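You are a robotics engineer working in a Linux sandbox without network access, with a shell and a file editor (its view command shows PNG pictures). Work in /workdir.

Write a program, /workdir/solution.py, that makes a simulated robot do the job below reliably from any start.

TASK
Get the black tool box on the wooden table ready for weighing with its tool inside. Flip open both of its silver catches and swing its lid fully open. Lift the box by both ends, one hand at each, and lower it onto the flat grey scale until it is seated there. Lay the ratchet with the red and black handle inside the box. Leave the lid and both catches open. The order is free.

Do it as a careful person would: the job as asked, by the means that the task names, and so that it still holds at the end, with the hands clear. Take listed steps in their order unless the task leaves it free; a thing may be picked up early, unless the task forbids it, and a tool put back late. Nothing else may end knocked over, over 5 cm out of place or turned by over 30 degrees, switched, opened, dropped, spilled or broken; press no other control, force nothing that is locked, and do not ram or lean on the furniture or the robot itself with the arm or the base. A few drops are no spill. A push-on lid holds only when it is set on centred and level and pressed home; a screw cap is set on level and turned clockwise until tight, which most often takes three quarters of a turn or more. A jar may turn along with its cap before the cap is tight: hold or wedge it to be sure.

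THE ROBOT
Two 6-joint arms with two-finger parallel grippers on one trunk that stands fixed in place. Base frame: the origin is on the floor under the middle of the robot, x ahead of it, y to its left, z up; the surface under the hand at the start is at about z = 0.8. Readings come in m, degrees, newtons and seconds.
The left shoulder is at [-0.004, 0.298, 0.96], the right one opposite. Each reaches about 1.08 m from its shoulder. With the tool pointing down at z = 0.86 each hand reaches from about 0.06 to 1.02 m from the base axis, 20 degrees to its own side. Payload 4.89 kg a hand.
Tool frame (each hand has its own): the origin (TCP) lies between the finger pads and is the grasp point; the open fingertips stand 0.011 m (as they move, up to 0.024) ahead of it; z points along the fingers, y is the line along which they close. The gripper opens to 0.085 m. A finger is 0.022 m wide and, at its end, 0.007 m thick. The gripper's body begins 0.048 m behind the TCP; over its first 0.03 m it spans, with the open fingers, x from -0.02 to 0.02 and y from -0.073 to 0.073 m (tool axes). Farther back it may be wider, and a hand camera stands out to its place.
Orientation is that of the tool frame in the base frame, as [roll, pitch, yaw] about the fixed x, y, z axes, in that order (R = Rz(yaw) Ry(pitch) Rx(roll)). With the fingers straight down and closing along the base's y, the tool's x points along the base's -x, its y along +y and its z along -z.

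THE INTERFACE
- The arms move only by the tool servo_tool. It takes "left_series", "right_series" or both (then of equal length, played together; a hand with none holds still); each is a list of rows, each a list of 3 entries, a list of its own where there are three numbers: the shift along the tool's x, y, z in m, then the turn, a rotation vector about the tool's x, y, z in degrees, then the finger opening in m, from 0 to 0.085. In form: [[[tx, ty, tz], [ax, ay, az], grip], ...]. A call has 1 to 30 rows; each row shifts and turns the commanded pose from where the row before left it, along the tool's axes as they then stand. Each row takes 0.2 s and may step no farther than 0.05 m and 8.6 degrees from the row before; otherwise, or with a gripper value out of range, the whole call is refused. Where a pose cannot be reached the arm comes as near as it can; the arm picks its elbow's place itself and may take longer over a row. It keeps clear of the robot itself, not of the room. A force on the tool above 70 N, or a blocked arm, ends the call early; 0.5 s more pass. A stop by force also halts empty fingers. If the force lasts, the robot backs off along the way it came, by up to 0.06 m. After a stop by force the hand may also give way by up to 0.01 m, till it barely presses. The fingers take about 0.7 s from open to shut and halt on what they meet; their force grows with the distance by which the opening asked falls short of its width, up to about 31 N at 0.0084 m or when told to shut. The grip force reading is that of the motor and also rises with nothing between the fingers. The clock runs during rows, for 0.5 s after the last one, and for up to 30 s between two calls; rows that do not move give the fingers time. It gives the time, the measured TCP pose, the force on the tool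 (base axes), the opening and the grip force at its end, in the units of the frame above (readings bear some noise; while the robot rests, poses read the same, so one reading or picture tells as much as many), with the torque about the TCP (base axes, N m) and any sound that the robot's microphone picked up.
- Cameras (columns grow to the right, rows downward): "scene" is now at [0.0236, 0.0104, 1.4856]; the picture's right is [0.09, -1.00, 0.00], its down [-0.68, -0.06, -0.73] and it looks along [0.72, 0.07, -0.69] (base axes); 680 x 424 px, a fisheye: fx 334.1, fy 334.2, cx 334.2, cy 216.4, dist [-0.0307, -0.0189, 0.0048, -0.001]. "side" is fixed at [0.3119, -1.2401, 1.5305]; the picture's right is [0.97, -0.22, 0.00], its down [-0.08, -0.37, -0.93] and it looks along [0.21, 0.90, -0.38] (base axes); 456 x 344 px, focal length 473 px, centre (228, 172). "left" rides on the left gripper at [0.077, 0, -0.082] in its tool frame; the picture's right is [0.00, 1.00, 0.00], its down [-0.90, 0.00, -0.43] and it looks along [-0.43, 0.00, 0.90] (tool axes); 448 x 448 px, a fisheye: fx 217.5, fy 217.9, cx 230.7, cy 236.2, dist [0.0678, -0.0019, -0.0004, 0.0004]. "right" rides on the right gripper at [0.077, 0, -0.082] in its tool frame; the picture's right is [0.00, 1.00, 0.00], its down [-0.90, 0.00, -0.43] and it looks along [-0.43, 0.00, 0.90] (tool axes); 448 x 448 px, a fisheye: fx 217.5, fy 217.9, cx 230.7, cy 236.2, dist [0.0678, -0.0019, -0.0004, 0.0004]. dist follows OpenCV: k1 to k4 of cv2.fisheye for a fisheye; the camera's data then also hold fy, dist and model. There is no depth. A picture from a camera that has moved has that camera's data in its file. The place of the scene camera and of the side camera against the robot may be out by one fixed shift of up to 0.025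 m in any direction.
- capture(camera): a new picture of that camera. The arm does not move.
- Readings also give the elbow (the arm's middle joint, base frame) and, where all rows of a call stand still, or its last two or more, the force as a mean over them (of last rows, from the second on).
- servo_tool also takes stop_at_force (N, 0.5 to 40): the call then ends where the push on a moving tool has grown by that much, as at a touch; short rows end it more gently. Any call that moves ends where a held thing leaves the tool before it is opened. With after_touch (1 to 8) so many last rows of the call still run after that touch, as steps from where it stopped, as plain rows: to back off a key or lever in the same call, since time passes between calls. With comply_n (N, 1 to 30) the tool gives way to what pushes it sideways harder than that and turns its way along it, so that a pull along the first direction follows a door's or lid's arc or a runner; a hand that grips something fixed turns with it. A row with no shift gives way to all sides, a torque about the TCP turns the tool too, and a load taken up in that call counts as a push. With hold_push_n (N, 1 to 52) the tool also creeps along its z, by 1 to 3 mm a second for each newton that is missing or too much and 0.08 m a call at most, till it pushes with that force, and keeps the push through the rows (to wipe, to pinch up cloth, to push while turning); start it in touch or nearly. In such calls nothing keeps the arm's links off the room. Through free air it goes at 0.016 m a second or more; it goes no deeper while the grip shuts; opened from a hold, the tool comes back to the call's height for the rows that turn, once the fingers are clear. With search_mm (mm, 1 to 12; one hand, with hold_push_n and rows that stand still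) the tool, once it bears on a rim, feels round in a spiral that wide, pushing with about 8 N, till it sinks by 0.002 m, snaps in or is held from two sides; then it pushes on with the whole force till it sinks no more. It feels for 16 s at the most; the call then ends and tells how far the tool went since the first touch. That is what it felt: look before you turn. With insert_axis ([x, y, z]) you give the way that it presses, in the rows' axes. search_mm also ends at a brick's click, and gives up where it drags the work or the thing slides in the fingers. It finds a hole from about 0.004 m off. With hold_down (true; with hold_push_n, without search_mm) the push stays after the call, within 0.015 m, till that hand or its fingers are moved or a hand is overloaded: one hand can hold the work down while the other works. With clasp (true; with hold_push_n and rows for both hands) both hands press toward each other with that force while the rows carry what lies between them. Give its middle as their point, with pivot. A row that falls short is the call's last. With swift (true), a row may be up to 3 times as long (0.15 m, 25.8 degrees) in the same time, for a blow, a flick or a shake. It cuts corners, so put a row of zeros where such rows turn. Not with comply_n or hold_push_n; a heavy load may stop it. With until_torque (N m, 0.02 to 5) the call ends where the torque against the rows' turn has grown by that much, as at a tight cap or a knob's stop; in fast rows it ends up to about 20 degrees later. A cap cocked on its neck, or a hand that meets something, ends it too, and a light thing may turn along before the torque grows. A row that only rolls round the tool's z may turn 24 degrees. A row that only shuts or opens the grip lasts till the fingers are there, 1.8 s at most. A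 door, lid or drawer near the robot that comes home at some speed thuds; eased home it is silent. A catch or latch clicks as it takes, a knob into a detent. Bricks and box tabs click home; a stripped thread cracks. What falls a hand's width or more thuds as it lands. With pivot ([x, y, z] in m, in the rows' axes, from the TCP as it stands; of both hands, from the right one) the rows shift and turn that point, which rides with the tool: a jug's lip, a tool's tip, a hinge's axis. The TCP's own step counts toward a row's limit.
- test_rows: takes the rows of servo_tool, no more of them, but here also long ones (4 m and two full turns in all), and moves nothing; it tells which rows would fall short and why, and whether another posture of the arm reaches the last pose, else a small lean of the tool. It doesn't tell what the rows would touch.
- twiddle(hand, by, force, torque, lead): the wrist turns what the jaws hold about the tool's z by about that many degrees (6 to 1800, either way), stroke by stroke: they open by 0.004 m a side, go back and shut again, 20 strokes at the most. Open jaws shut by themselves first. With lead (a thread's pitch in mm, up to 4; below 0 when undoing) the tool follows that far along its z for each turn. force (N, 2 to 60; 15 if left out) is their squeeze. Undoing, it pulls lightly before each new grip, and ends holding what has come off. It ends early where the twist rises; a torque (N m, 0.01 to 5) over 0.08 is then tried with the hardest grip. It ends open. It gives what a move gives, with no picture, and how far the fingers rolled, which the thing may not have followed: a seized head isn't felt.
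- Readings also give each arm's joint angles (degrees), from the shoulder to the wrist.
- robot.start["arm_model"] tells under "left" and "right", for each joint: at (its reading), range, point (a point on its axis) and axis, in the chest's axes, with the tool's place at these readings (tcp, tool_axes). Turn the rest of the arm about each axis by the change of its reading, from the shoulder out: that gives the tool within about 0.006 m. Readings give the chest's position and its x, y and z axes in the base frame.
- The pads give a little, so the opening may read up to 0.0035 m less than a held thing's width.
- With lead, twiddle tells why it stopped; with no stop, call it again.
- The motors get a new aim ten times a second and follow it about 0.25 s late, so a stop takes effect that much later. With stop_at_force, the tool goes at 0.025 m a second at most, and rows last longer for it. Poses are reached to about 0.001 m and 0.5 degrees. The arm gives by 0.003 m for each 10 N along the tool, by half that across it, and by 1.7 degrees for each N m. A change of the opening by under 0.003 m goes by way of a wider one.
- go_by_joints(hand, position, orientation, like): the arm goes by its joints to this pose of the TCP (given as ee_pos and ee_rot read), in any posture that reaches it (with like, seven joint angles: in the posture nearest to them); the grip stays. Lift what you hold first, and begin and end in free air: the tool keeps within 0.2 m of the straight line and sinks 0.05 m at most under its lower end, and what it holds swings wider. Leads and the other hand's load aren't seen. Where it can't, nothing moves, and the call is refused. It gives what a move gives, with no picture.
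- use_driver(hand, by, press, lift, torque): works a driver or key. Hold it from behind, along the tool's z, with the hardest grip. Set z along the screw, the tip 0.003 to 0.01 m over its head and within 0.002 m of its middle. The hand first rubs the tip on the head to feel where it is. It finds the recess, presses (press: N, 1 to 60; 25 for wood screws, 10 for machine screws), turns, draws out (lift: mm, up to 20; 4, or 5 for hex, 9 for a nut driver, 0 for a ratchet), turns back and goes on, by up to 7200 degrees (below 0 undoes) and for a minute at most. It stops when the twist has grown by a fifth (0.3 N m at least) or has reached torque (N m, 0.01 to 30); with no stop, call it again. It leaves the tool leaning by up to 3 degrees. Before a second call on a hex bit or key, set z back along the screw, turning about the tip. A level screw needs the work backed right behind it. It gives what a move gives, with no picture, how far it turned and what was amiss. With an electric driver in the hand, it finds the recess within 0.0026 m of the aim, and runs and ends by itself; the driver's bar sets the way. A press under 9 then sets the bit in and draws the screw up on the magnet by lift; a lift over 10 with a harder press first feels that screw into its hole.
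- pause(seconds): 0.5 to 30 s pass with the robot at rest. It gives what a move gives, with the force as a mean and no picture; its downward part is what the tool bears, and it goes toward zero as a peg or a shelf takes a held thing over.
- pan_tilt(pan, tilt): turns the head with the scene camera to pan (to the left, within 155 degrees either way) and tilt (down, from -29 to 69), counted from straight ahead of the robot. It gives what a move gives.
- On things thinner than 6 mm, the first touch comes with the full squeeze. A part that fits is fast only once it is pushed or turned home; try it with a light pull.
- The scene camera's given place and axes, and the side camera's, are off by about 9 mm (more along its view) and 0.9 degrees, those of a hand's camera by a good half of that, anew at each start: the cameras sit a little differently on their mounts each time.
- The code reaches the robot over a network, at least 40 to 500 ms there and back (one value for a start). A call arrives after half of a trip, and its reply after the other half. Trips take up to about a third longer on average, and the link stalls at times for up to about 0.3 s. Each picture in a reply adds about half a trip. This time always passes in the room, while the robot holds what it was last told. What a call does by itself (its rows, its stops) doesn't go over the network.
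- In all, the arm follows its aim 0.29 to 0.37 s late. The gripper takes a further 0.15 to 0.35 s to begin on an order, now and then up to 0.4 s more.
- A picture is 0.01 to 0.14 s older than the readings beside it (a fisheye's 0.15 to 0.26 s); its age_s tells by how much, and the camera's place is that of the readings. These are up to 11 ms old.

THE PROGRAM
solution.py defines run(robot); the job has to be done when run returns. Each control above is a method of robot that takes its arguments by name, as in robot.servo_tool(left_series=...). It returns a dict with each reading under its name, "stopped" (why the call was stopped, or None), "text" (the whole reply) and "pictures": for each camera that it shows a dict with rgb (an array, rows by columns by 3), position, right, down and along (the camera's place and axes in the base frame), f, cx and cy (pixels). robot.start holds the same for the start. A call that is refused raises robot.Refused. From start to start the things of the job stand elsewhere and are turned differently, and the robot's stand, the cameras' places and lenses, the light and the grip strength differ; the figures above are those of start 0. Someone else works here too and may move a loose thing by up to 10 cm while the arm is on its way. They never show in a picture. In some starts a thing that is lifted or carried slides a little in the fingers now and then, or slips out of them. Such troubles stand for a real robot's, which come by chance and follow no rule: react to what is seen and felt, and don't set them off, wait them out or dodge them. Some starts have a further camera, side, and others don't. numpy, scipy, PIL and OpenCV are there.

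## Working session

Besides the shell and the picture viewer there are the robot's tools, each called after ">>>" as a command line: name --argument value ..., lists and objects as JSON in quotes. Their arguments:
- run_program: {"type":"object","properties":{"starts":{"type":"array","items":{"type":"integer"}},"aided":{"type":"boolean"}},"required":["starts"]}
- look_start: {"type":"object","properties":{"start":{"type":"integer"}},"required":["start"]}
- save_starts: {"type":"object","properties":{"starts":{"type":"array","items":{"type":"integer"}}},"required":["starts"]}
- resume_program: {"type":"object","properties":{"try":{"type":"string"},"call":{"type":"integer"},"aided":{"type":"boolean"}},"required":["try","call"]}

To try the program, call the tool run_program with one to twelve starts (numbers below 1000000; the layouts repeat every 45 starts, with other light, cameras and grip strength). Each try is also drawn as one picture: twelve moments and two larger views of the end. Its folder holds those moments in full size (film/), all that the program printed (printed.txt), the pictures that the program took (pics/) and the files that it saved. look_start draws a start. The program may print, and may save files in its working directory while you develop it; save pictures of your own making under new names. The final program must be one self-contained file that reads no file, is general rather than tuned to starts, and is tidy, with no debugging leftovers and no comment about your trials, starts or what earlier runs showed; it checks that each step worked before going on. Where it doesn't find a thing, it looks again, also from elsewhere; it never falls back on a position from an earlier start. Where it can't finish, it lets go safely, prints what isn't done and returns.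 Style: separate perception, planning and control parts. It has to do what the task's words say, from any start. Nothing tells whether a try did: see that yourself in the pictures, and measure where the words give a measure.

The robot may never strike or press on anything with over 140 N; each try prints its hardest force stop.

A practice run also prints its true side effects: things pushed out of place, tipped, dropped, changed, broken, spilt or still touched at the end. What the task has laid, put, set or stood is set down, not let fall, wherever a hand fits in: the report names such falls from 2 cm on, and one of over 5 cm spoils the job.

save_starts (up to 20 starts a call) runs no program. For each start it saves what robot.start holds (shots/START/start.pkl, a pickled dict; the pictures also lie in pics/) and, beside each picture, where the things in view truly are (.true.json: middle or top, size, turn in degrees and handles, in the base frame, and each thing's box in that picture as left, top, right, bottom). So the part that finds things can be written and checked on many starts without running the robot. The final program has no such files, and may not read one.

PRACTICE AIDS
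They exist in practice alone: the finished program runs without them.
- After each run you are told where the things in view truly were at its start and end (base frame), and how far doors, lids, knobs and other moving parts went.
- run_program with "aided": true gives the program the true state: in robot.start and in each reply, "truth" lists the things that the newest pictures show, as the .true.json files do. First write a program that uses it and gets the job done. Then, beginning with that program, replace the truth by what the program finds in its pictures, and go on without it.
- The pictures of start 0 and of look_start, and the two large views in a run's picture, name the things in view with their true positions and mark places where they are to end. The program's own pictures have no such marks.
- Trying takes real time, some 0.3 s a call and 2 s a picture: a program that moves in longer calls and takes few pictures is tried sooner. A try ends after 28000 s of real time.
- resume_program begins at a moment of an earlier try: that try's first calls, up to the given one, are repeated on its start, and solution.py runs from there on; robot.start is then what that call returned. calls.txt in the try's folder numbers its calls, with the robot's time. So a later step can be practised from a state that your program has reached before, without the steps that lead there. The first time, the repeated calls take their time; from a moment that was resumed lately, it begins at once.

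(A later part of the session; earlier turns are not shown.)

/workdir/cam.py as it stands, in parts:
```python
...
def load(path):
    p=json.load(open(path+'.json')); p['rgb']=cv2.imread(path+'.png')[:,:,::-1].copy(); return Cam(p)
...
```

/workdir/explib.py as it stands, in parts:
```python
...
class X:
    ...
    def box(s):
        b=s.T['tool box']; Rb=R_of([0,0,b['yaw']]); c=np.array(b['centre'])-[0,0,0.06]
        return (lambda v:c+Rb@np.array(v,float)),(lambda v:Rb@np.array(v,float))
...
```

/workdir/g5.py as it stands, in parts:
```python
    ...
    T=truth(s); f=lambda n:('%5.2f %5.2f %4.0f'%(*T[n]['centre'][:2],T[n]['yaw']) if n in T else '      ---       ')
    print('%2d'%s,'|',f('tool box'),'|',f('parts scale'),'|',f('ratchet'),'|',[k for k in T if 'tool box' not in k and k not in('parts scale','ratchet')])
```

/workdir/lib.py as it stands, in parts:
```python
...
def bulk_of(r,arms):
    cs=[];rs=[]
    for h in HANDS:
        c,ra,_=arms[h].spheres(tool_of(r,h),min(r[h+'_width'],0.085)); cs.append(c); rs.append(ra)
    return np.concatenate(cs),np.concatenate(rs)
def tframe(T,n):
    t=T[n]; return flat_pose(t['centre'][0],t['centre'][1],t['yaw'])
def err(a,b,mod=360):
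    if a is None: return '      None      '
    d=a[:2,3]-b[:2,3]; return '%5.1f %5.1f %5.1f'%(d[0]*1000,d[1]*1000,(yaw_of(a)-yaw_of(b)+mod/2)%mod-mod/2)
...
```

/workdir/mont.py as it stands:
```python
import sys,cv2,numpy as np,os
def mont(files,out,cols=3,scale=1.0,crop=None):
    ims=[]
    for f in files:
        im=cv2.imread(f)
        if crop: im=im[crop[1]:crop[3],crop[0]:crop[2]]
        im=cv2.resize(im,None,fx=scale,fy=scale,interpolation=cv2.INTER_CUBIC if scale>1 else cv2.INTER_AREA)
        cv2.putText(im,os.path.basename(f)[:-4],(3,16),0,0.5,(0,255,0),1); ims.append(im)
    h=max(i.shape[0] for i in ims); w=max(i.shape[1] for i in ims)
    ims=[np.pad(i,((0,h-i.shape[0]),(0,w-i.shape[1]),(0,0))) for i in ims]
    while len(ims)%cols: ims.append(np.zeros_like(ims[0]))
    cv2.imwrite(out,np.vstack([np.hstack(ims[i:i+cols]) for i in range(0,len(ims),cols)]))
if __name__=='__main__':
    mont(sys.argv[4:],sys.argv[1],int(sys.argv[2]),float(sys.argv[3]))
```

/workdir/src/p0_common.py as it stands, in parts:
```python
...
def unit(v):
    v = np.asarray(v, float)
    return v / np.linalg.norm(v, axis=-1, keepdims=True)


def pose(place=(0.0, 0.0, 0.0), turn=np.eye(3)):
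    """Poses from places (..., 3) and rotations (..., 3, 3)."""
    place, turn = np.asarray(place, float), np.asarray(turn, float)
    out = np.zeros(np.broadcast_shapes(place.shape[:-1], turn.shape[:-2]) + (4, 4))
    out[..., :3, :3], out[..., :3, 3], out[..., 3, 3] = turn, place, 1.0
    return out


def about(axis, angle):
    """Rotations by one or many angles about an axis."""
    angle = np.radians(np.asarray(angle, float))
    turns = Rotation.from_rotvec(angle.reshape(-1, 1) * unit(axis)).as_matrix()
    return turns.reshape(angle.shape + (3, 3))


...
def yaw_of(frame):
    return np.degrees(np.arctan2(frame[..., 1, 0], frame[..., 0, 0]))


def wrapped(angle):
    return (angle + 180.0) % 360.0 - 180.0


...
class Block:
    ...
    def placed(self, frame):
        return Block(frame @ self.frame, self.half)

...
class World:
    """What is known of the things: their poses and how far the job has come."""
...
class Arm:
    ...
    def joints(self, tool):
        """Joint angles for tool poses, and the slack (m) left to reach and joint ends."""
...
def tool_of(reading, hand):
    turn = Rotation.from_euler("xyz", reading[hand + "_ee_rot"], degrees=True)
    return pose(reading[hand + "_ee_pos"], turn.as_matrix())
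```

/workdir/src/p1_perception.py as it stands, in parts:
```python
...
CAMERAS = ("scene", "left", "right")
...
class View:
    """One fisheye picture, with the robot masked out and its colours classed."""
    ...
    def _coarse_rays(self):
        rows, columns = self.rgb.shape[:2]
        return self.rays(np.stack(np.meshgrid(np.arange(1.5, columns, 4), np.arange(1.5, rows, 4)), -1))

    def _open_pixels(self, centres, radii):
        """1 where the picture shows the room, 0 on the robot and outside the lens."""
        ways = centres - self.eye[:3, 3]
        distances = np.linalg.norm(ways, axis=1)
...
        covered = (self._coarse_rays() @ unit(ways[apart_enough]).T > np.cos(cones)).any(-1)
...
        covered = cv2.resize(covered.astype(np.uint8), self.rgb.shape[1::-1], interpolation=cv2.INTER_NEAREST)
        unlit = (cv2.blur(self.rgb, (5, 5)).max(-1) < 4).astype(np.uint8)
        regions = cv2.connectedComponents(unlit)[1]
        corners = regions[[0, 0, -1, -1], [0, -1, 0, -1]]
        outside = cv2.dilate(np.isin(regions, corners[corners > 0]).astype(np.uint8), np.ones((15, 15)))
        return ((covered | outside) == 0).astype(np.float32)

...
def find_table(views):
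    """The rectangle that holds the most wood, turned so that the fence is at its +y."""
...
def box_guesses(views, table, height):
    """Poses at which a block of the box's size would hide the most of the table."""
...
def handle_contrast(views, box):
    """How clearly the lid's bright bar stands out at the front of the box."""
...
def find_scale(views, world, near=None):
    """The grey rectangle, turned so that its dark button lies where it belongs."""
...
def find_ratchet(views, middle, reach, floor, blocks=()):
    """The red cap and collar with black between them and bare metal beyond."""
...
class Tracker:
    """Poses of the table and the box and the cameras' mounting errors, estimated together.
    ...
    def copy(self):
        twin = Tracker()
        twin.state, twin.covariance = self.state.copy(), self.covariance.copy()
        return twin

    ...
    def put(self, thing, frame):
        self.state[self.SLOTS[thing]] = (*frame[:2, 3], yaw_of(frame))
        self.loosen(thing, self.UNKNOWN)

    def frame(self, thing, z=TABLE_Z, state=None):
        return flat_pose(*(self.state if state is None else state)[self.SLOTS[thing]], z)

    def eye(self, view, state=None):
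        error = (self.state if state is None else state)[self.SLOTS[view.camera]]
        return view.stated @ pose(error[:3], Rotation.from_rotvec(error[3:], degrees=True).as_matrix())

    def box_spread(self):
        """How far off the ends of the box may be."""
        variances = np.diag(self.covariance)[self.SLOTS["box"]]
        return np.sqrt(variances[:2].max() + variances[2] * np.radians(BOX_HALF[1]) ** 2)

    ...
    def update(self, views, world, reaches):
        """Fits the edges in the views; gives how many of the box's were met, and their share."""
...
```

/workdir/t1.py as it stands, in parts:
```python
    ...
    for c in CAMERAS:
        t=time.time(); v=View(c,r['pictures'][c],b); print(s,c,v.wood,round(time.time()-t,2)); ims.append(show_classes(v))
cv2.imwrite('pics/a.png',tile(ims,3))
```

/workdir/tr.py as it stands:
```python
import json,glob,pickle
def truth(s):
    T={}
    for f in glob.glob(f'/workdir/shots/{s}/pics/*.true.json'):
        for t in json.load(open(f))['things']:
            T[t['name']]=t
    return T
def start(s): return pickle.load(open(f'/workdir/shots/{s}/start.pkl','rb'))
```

View /workdir/pics/a.png

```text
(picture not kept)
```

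```bash
cd /workdir; python3 - <<'E'
s=open('src/p1_perception.py').read()
s=s.replace("""        apart_enough = distances > radii + 0.02
        cones = np.arcsin(radii[apart_enough] / distances[apart_enough]) + 0.05
""","""        apart_enough = distances > radii + 0.025
        cones = np.arcsin((radii[apart_enough] + 0.009) / distances[apart_enough]) + 0.02
""")
s=s.replace("""        covered = (self._coarse_rays() @ unit(ways[apart_enough]).T > np.cos(cones)).any(-1)
""","""        covered = (self._coarse_rays() @ unit(ways[apart_enough]).T > np.cos(cones)).any(-1)
        if self.camera in HANDS:
            covered[int(self.centre[1] + 0.6 * self.focal[1]) // 4:] = True
""")
open('src/p1_perception.py','w').write(s)
E
cat > t2.py <<'E'
from lib import *
tabs={}
for s in (list(map(int,sys.argv[1:])) or range(60)):
    t0=time.time()
    r=start(s); T=truth(s); arms={h:Arm(h,r) for h in HANDS}; b=bulk_of(r,arms)
    views=[View(c,r['pictures'][c],b) for c in CAMERAS]
    w=World(); w.table=find_table(views)
    if w.table is None: print(s,'no table'); continue
    tk=Tracker(); tk.put('table',w.table); tk.update(views,w,(0.07,0.04,0.02,0.01)); t_0=w.table; w.table=tk.frame('table')
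    res=[]
    for g in box_guesses(views,w.table,BOX_TOP):
        k=tk.copy(); k.put('box',g); w.box=g; met,share=k.update(views,w,(0.04,0.025,0.012,0.006)); res.append((met,share,k,g))
    res.sort(key=lambda x:-x[0]); met,share,tk,g=res[0]; w.box=tk.frame('box'); w.table=tk.frame('table')
    for v in views: v.eye=tk.eye(v)
    tb=tframe(T,'tool box')
    fl=w.box@pose(turn=about(Z,180))
    if abs(wrapped(yaw_of(w.box)-yaw_of(tb)))>90: w.box,fl=fl,w.box
    hc=handle_contrast(views,w.box),handle_contrast(views,fl)
    sc=find_scale(views,w)
    ra=find_ratchet(views,w.table[:3,3],0.8,TABLE_Z,[SHUT_BOX.placed(w.box)])
    tabs[s]=w.table
    print('%2d'%s,'T %.3f %.3f %5.1f'%(*w.table[:2,3],yaw_of(w.table)),'| B',err(w.box,tb),'%3d %.2f sp%.1f'%(met,share,1000*tk.box_spread()),'h %.2f %.2f'%hc,'| S',err(sc,tframe(T,'parts scale')),'| R',err(ra,tframe(T,'ratchet')),'%.1fs'%(time.time()-t0),flush=True)
if len(tabs)>=45: pickle.dump(tabs,open('tables.pkl','wb'))
E
python3 t2.py
```

```text
 0 T 0.850 -0.004  -0.0 | B  -2.2  -4.6   0.1 213 0.87 sp4.5 h 0.08 0.05 | S  -1.8  -2.6  -1.5 | R  -2.7  -2.9   0.2 2.7s
 1 T 0.900 0.042  -0.0 | B  -2.0  -5.9  -0.4 286 0.89 sp4.1 h 1.33 0.30 | S  -0.1  -5.8   0.9 | R  -0.5 -10.2  -0.1 2.1s
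 2 T 0.849 0.095  -0.3 | B  -1.7  -2.0  -0.2 212 0.73 sp3.7 h 0.25 0.04 | S  -1.7  -1.2  -0.8 | R  -4.4  -2.0  -2.2 4.1s
 3 T 0.849 0.050  -0.0 | B  -0.4   0.6  -0.3 239 0.87 sp4.6 h 1.75 0.09 | S  -0.2   0.8   0.8 | R  -2.1  -0.4   0.3 2.6s
 4 T 0.849 0.145  -0.1 | B  -1.4  -0.8  -0.3 206 0.85 sp4.6 h 1.60 0.00 | S  -0.8  -1.1  -1.9 | R  -3.3  -2.8   1.0 1.8s
 5 T 0.852 0.049   0.1 | B   2.1   1.1  -0.3 259 0.72 sp3.9 h 0.55 0.00 | S   1.5  -0.3  -0.2 | R   3.4  -2.1  -0.4 2.5s
 6 T 0.847 0.053   0.2 | B  -2.9   0.8  -0.1 317 0.89 sp3.7 h 1.90 0.07 | S  -3.4   1.1  -0.7 | R 238.6 -574.9 -40.7 2.4s
 7 T 0.854 0.051   0.1 | B   3.2  -0.5   0.3 251 0.93 sp4.3 h 1.45 0.06 | S   4.4  -2.5  -0.2 | R   3.8  -4.5  -0.1 2.2s
 8 T 1.048 -0.051 -90.2 | B  -3.0  -2.7  -0.5 175 0.65 sp4.8 h 0.38 0.02 | S  -3.5  -3.3  -1.7 | R  -6.3   0.8  -1.0 2.4s
 9 T 0.851 0.099   0.0 | B   0.8  -0.3  -0.6 211 0.86 sp4.4 h 0.46 0.28 | S   2.6  -1.3  -0.4 | R   3.5  -1.8   0.7 2.3s
10 T 0.852 0.051  -0.1 | B   2.9   1.1  -0.2 314 0.93 sp3.8 h 0.52 0.06 | S   1.5   3.7   0.1 | R   2.2  -1.6   0.6 2.0s
11 T 0.856 -0.000   0.2 | B   5.7  -0.5   0.1 215 0.75 sp4.4 h 0.92 0.00 | S   4.5  -1.3   1.1 | R  61.1 -510.2  19.5 2.3s
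12 T 0.848 -0.002   0.1 | B  -0.6  -1.2  -0.1 282 0.90 sp3.9 h 1.70 0.04 | S  -1.5  -2.3  -0.2 | R 382.3 -429.6 -93.1 2.7s
13 T 0.851 0.144   0.2 | B   0.1  -4.5   0.8 226 0.84 sp4.1 h 0.21 0.23 | S  -0.3  -8.0   0.2 | R   2.6  -7.3  -0.9 2.9s
14 T 0.852 0.246   0.1 | B   2.0  -2.2   0.5 207 0.86 sp4.9 h 1.54 0.00 | S   2.6  -3.3  -0.3 | R   3.1  -5.8   1.1 2.0s
15 T 0.843 0.249   0.1 | B  -6.6  -0.7   0.3 202 0.91 sp5.4 h 0.00 0.07 | S  -7.6   1.0  -0.7 | R  -8.8  -1.8  -1.3 2.2s
16 T 0.906 0.043  -0.1 | B   5.0  -5.8   0.3 233 0.94 sp4.5 h 1.74 0.00 | S   5.5  -6.2   0.2 | R   1.5  -8.0   0.5 2.0s
17 T 1.054 -0.047 -89.9 | B   2.8   0.4   0.1 153 0.74 sp4.9 h 0.61 0.08 | S   7.1   1.7   2.2 | R   1.9  -0.0  -3.3 2.3s
18 T 0.850 -0.244 -179.7 | B   1.5   4.9  -0.2 225 0.80 sp4.0 h 0.41 0.16 | S  11.9   2.4   1.8 | R -34.4 -86.9 -178.7 2.7s
19 T 0.902 0.052   0.1 | B   1.1   1.1   0.1 219 0.85 sp4.8 h 1.41 0.00 | S   2.8   1.0   0.8 | R  -4.6  -0.8   0.5 2.4s
20 T 0.903 0.089  -0.4 | B   3.3  -9.4  -0.3 216 0.85 sp4.6 h 1.59 0.00 | S   4.7  -7.1  -0.2 | R   1.5 -11.9   0.1 2.3s
21 T 0.853 0.043  -0.3 | B   3.2  -5.1  -0.1 212 0.94 sp4.6 h 0.46 0.25 | S   3.8  -4.7  -0.6 | R   1.1  -3.9  -1.0 2.2s
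22 T 0.852 0.050   0.2 | B   1.1   1.2   0.7 220 0.91 sp4.8 h 1.82 0.00 | S   2.2  -0.5   0.2 | R   1.6  -4.0  -0.4 2.8s
23 T 0.856 0.102   0.4 | B   5.9   0.8   0.9 277 0.89 sp3.9 h 1.06 0.02 | S   4.0  -1.8   0.2 | R   8.2  -3.4   0.8 2.9s
24 T 0.851 0.044   0.1 | B  -1.7  -4.1   0.3 232 0.81 sp4.6 h 1.76 0.20 | S  -0.5  -3.8  -0.2 | R  -3.5  -6.7   0.0 2.4s
25 T 0.852 0.050   0.1 | B   2.4  -0.8   0.2 196 0.86 sp5.2 h 0.21 0.03 | S   1.4   0.4  -0.6 | R   4.4  -4.5  -1.5 2.8s
26 T 0.846 0.043  -0.3 | B  -4.7  -4.0   0.9 205 0.87 sp4.7 h 1.73 0.00 | S  -6.0  -1.1  -1.5 | R  -5.0  -2.5  -1.1 2.6s
27 T 0.907 0.001  -0.1 | B   6.3   1.5   0.3 214 0.90 sp4.5 h 0.47 0.27 | S   6.4   1.8  -1.1 | R 313.0 -559.8 -25.9 2.3s
28 T 0.854 0.098  -0.0 | B   3.1  -2.5  -0.4 243 0.94 sp4.8 h 1.51 0.02 | S   4.3  -1.6   0.9 | R   4.2  -2.4   0.4 2.1s
29 T 0.902 -0.010  -0.2 | B   1.4  -7.8  -0.2 274 0.85 sp3.9 h 2.02 0.06 | S   0.7  -5.5  -0.2 | R   3.1  -7.1  -0.6 2.2s
30 T 0.843 0.056   0.4 | B  -6.8   6.2  -0.1 230 0.88 sp4.5 h 1.73 0.00 | S  -5.9   2.7   1.4 | R -33.0 -571.0  17.4 2.0s
31 T 0.850 0.043  -0.2 | B   0.0  -5.3   0.5 304 0.93 sp3.9 h 1.87 0.05 | S  -0.8  -6.2   0.8 | R  -2.3  -5.7   1.0 2.4s
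32 T 0.851 0.039  -0.3 | B  -0.1 -10.3  -0.2 165 0.70 sp4.5 h 1.43 0.00 | S  -0.1  -9.0   0.6 | R  -2.7  -7.1   1.5 3.5s
33 T 0.849 0.051   0.4 | B  -0.1   0.1  -0.0 245 0.84 sp4.3 h 0.09 0.11 | S  -0.6  -2.7   0.8 | R  -0.1  -2.5   1.6 2.1s
34 T 0.848 0.053  -0.0 | B  -0.6   2.4   0.2 288 0.92 sp4.3 h 1.76 0.09 | S  -0.2   4.9   0.5 | R  -0.8   2.6   0.6 2.5s
35 T 0.852 0.048  -0.3 | B   0.4  -1.1   0.2 265 0.99 sp4.1 h 1.73 0.00 | S   1.6   1.1   0.8 | R  -1.7  -2.7  -0.1 2.3s
36 T 0.464 -0.650   0.4 | B   8.1  -3.0   0.1 158 0.73 sp5.7 h 1.02 0.11 | S  10.4   1.7   0.9 | R   3.5  -3.4   0.5 2.0s
37 T 0.845 0.092  -0.1 | B  -3.4  -5.7  -0.3 209 0.78 sp4.2 h 0.55 0.01 | S  -3.7  -4.7  -1.0 | R  -4.9  -4.7   1.9 2.1s
38 T 0.846 0.048  -0.3 | B  -3.4  -2.6  -0.8 310 0.95 sp4.0 h 0.27 0.09 | S  -5.1  -1.3  -1.0 | R  -7.7   1.0   0.8 2.1s
39 T 0.852 0.053   0.4 | B   1.5   1.8   0.1 260 0.92 sp4.1 h 1.73 0.07 | S   2.8  -0.7  -0.2 | R 655.5 -421.9  37.0 2.2s
40 T 0.846 0.042  -0.1 | B  -2.9  -5.7  -0.1 279 0.91 sp4.0 h 1.61 0.09 | S  -3.2  -4.9   0.1 | R  -3.1  -4.8   1.6 2.2s
41 T 0.851 0.042  -0.1 | B   0.8  -5.0   0.0 250 0.74 sp3.8 h 0.40 0.19 | S  -0.4  -4.1  -0.8 | R  -1.8  -7.4   0.4 2.1s
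42 T 0.854 0.150   0.0 | B   4.5   0.1   0.2 218 0.97 sp4.7 h 1.50 0.00 | S   4.5  -0.5  -0.2 | R   6.4  -2.0  -1.0 2.2s
43 T 0.902 0.099   0.0 | B   1.1  -1.6  -0.5 221 0.91 sp4.6 h 1.50 0.00 | S   2.9  -1.4   0.8 | R  -2.6  -3.8  -0.6 2.2s
44 T 0.908 0.054   0.0 | B   6.8   3.6  -0.3 230 0.84 sp4.8 h 0.29 0.14 | S   6.3   2.8  -1.9 | R   8.9   2.0   1.1 1.9s
45 T 0.857 -0.000  -0.0 | B   4.2  -0.9   0.1 217 0.83 sp4.8 h 0.00 0.12 | S   9.8   0.6  -0.9 | R   6.2  -0.1   0.6 2.0s
46 T 0.904 0.051   0.1 | B   2.5   0.8  -0.5 286 0.86 sp4.2 h 1.45 0.05 | S   2.6   0.8   0.3 | R   4.5  -3.4  -1.6 2.4s
47 T 0.851 0.093  -0.2 | B   0.3  -4.9  -0.1 237 0.71 sp4.0 h 0.28 0.03 | S   0.9  -4.1  -0.8 | R  -1.0  -3.7  -2.2 2.3s
48 T 0.856 0.047   0.1 | B   5.7  -2.0   0.2 200 0.78 sp4.6 h 1.67 0.09 | S   6.9  -2.1   0.8 | R   6.9  -3.2  -0.1 2.2s
49 T 0.850 0.147  -0.2 | B   1.1  -0.2   0.0 229 0.87 sp4.5 h 1.38 0.00 | S   1.8  -0.6  -0.1 | R  -2.1  -2.2   0.4 2.4s
50 T 0.855 0.047   0.2 | B   6.0  -1.0   0.0 261 0.82 sp4.1 h 0.32 0.00 | S   4.3  -2.9  -0.3 | R   6.8  -7.7  -1.5 2.2s
51 T 0.851 0.053   0.0 | B   1.4   2.4  -0.3 319 0.88 sp3.8 h 1.90 0.04 | S   1.9   2.8  -0.2 | R 227.4 -561.8 -59.9 2.4s
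52 T 0.850 0.046   0.3 | B  -0.2  -2.1   0.7 253 0.97 sp4.5 h 1.72 0.08 | S  -2.3  -7.0   1.6 | R  -0.1  -6.8  -1.6 3.0s
53 T 1.047 -0.056 -90.4 | B  -5.6  -5.0  -0.7 182 0.80 sp5.0 h 0.06 0.01 | S  -8.3   3.2  -0.5 | R  -6.3  -0.9  -1.0 2.2s
54 T 0.852 0.101   0.0 | B   1.6   1.4  -0.5 213 0.81 sp4.9 h 0.58 0.21 | S   3.8   0.0  -1.6 | R   1.8   2.7   0.6 2.5s
55 T 0.852 0.049  -0.2 | B   2.1  -2.6  -0.5 311 1.00 sp4.0 h 0.43 0.04 | S   0.9   1.7   0.1 | R   0.5  -3.3  -0.9 1.9s
56 T 0.848 0.005   0.2 | B  -1.6   3.2  -0.0 199 0.66 sp4.3 h 1.10 0.00 | S  -3.2   3.9   1.1 | R  27.4 -538.0  45.0 2.1s
57 T 0.847 -0.003   0.2 | B  -0.8  -1.9   0.1 287 0.89 sp3.6 h 1.63 0.04 | S  -2.3  -3.4  -0.1 | R  -0.1  -3.0   2.6 2.0s
58 T 0.853 0.148  -0.0 | B   1.7  -1.0   0.7 204 0.83 sp4.5 h 0.44 0.28 | S   1.5  -1.2   0.2 | R   2.6  -1.8  -0.5 2.2s
59 T 0.846 0.245   0.0 | B  -4.5  -3.6   0.2 228 0.88 sp4.9 h 1.84 0.00 | S  -3.6  -4.7   0.2 | R  -5.3  -5.8   1.1 2.7s
```

```bash
cd /workdir; python3 - <<'E'
from lib import *
r=start(0); print(np.array(r['arm_model']['left']['range'])); print(np.array(r['arm_model']['right']['range']))
a=Arm('left',r); print(a.shoulder,a.upper,a.fore,a.offset,a.wrist,a.tool); print(a.joints(tool_of(r,'left')),r['left_joint angles'])
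a=Arm('right',r);print(a.joints(tool_of(r,'right')),r['right_joint angles'])
for s in range(0,60,3):
    r=start(s); print(s,r['left_ee_pos'],r['right_ee_pos'],r['head pan, tilt'],r['pictures']['scene']['position'])
E
grep -h "joints allow" -r runs/*/printed.txt | head -3; python3 - <<'E'
import pickle
print(pickle.load(open('/workdir/shots/3/start.pkl','rb'))['text'][:2500])
E
```

```text
[[-170.  170.]
 [ -95.  112.]
 [   0.    0.]
 [   2.  164.]
 [ -66.  273.]
 [-170.  170.]
 [-175.  175.]]
[[-170.  170.]
 [ -95.  112.]
 [   0.    0.]
 [   2.  164.]
 [ -66.  273.]
 [-170.  170.]
 [-175.  175.]]
[0.06   0.4199 0.9599] 0.42502418914895734 0.3920077125113338 0.13401354470883023 0.09997200000000002 0.24210000014775757
(array([27.7228, -5.6246, 74.8844, 69.2598, 90.    , 27.7228]), np.float64(0.16002492515907196)) [27.7, -5.6, 0.0, 74.9, 69.3, 90.0, 27.7]
(array([14.2872, -6.8862, 79.0946, 72.3053, 90.0247, 14.2872]), np.float64(0.1786545653201742)) [14.3, -6.9, 0.0, 79.1, 72.3, 90.0, 14.3]
0 [0.3738, 0.1036, 1.2796] [0.4366, -0.186, 1.2597] [5.4, 43.3] [0.0236 0.0104 1.4856]
3 [0.3381, 0.1906, 1.3107] [0.3752, -0.0995, 1.2595] [23.7, 42.3] [0.0159 0.0448 1.4876]
6 [0.3778, 0.2866, 1.3173] [0.3866, -0.0318, 1.26] [-1.5, 53.5] [ 0.01   -0.0025  1.4671]
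9 [0.4483, 0.336, 1.2596] [0.3786, -0.0846, 1.3087] [8.8, 40.2] [0.0264 0.0173 1.4917]
12 [0.3881, -0.0018, 1.2595] [0.3329, -0.3376, 1.3624] [-12.5, 60.6] [-0.0035 -0.0184  1.456 ]
15 [0.4284, 0.3611, 1.2949] [0.4108, -0.5281, 1.2596] [-6.8, 26.4] [ 0.0387 -0.015   1.5207]
18 [0.3772, 0.0911, 1.2596] [0.4485, -0.3365, 1.2593] [-4.9, 32.3] [ 0.0349 -0.0103  1.5078]
21 [0.3548, 0.1567, 1.3044] [0.3693, -0.1187, 1.2591] [-14.2, 54.4] [ 0.0059 -0.0233  1.4657]
24 [0.3734, 0.2924, 1.3297] [0.3849, -0.0494, 1.3273] [3.5, 51.7] [0.0127 0.0061 1.4702]
27 [0.4191, 0.222, 1.2594] [0.3693, -0.119, 1.2592] [-1.2, 57.9] [ 0.003  -0.0019  1.4601]
30 [0.3576, 0.3118, 1.3589] [0.3834, -0.0612, 1.2599] [-0.7, 34.3] [ 0.0337 -0.0014  1.5037]
33 [0.434, 0.1916, 1.2596] [0.3521, -0.1627, 1.3275] [15.5, 48.2] [0.0139 0.0278 1.4764]
36 [0.3843, -0.0536, 1.2597] [0.4437, -0.5057, 1.2866] [-21.8, 27.0] [ 0.0302 -0.0465  1.5193]
39 [0.4033, 0.2492, 1.2938] [0.3652, -0.1316, 1.2598] [-22.9, 66.4] [-0.0177 -0.0289  1.4479]
42 [0.3774, 0.2872, 1.2907] [0.3838, -0.056, 1.2597] [0.9, 31.1] [0.0363 0.0018 1.5103]
45 [0.3482, 0.1712, 1.2967] [0.3456, -0.1765, 1.3081] [-10.8, 44.3] [ 0.021  -0.0205  1.4836]
48 [0.3492, 0.1697, 1.3157] [0.3809, -0.0741, 1.2597] [-5.3, 40.3] [ 0.0271 -0.0104  1.4914]
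51 [0.3743, 0.2913, 1.361] [0.3878, -0.0117, 1.3039] [22.3, 56.9] [-0.0021  0.0343  1.4616]
54 [0.3391, 0.1886, 1.3459] [0.372, -0.1105, 1.2595] [5.5, 55.4] [0.0067 0.0089 1.464 ]
57 [0.385, 0.0483, 1.2597] [0.4515, -0.3323, 1.2591] [3.5, 63.8] [-0.0073  0.0048  1.4514]
right joints allow a turn about the tool's z of: [180.0, -160.0]
left joints allow a turn about the tool's z of: [160.0, -180.0]
left joints allow a turn about the tool's z of: [160.0, -180.0]
clock: 0.0
left_ee_pos: [0.3381, 0.1906, 1.3107]
left_ee_rot: [180.0, 0.0, -180.0]
left_contact_force: [0.1, 0.1, -1.6]
left_wrist_torque: [0.01, 0.01, 0.0]
left_width: 0.0854
left_gripper_force: 0.1
left_joint angles: [17.7, -15.3, 0.0, 77.5, 62.2, 90.0, 17.7]
left_elbow: [-0.0464, 0.4478, 1.3707]
right_ee_pos: [0.3752, -0.0995, 1.2595]
right_ee_rot: [-180.0, 0.0, 180.0]
right_contact_force: [-0.1, 0.1, -0.3]
right_wrist_torque: [0.02, 0.01, 0.04]
right_width: 0.0853
right_gripper_force: 0.1
right_joint angles: [28.2, -6.0, 0.0, 78.3, 72.3, 90.0, 28.2]
right_elbow: [0.0163, -0.4355, 1.3823]
chest position: [0.0002, 0.0001, 0.96]
chest axes: [[1.0, -0.0002, 0.0], [0.0002, 1.0, 0.0], [0.0, 0.0, 1.0]]
head pan, tilt: [23.7, 42.3]
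```

```bash
cd /workdir; python3 mont.py pics/a.png 2 1.8 shots/0/pics/000_side.png runs/005_start31/pics/049_side.png; python3 - <<'E'
import sys; sys.path.insert(0,'/workdir')
import cv2,numpy as np
from cam import *
from tr import *
import glob
# ratchet close-up, rectified
for f in glob.glob('/workdir/runs/004_start6/pics/026_right.png')+glob.glob('/workdir/runs/009*/pics/*right.png'): print(f)
E
cat runs/004_start6/printed.txt | tail -12 | cut -c1-260
```

```text
/workdir/runs/004_start6/pics/026_right.png
/workdir/runs/009_start31/pics/056_right.png
right_ee_pos: [0.5213, -0.1765, 0.9]
right_ee_rot: [179.9, 0.1, -180.0]
right_contact_force: [-0.9, 0.7, 0.1]
right_wrist_torque: [-0.03, -0.01, 0.03]
right_width: 0.0854
right_gripper_force: 0.1
right_joint angles: [12.9, 12.1, 0.0, 114.6, 126.7, 89.9, 12.9]
right_elbow: [0.1464, -0.3902, 1.3752]
chest position: [0.0, -0.0, 0.9599]
chest axes: [[1.0, 0.0, 0.0], [0.0, 1.0, 0.0], [0.0, 0.0, 1.0]]
head pan, tilt: [15.0, 50.0]
stops so far: 1 []
```

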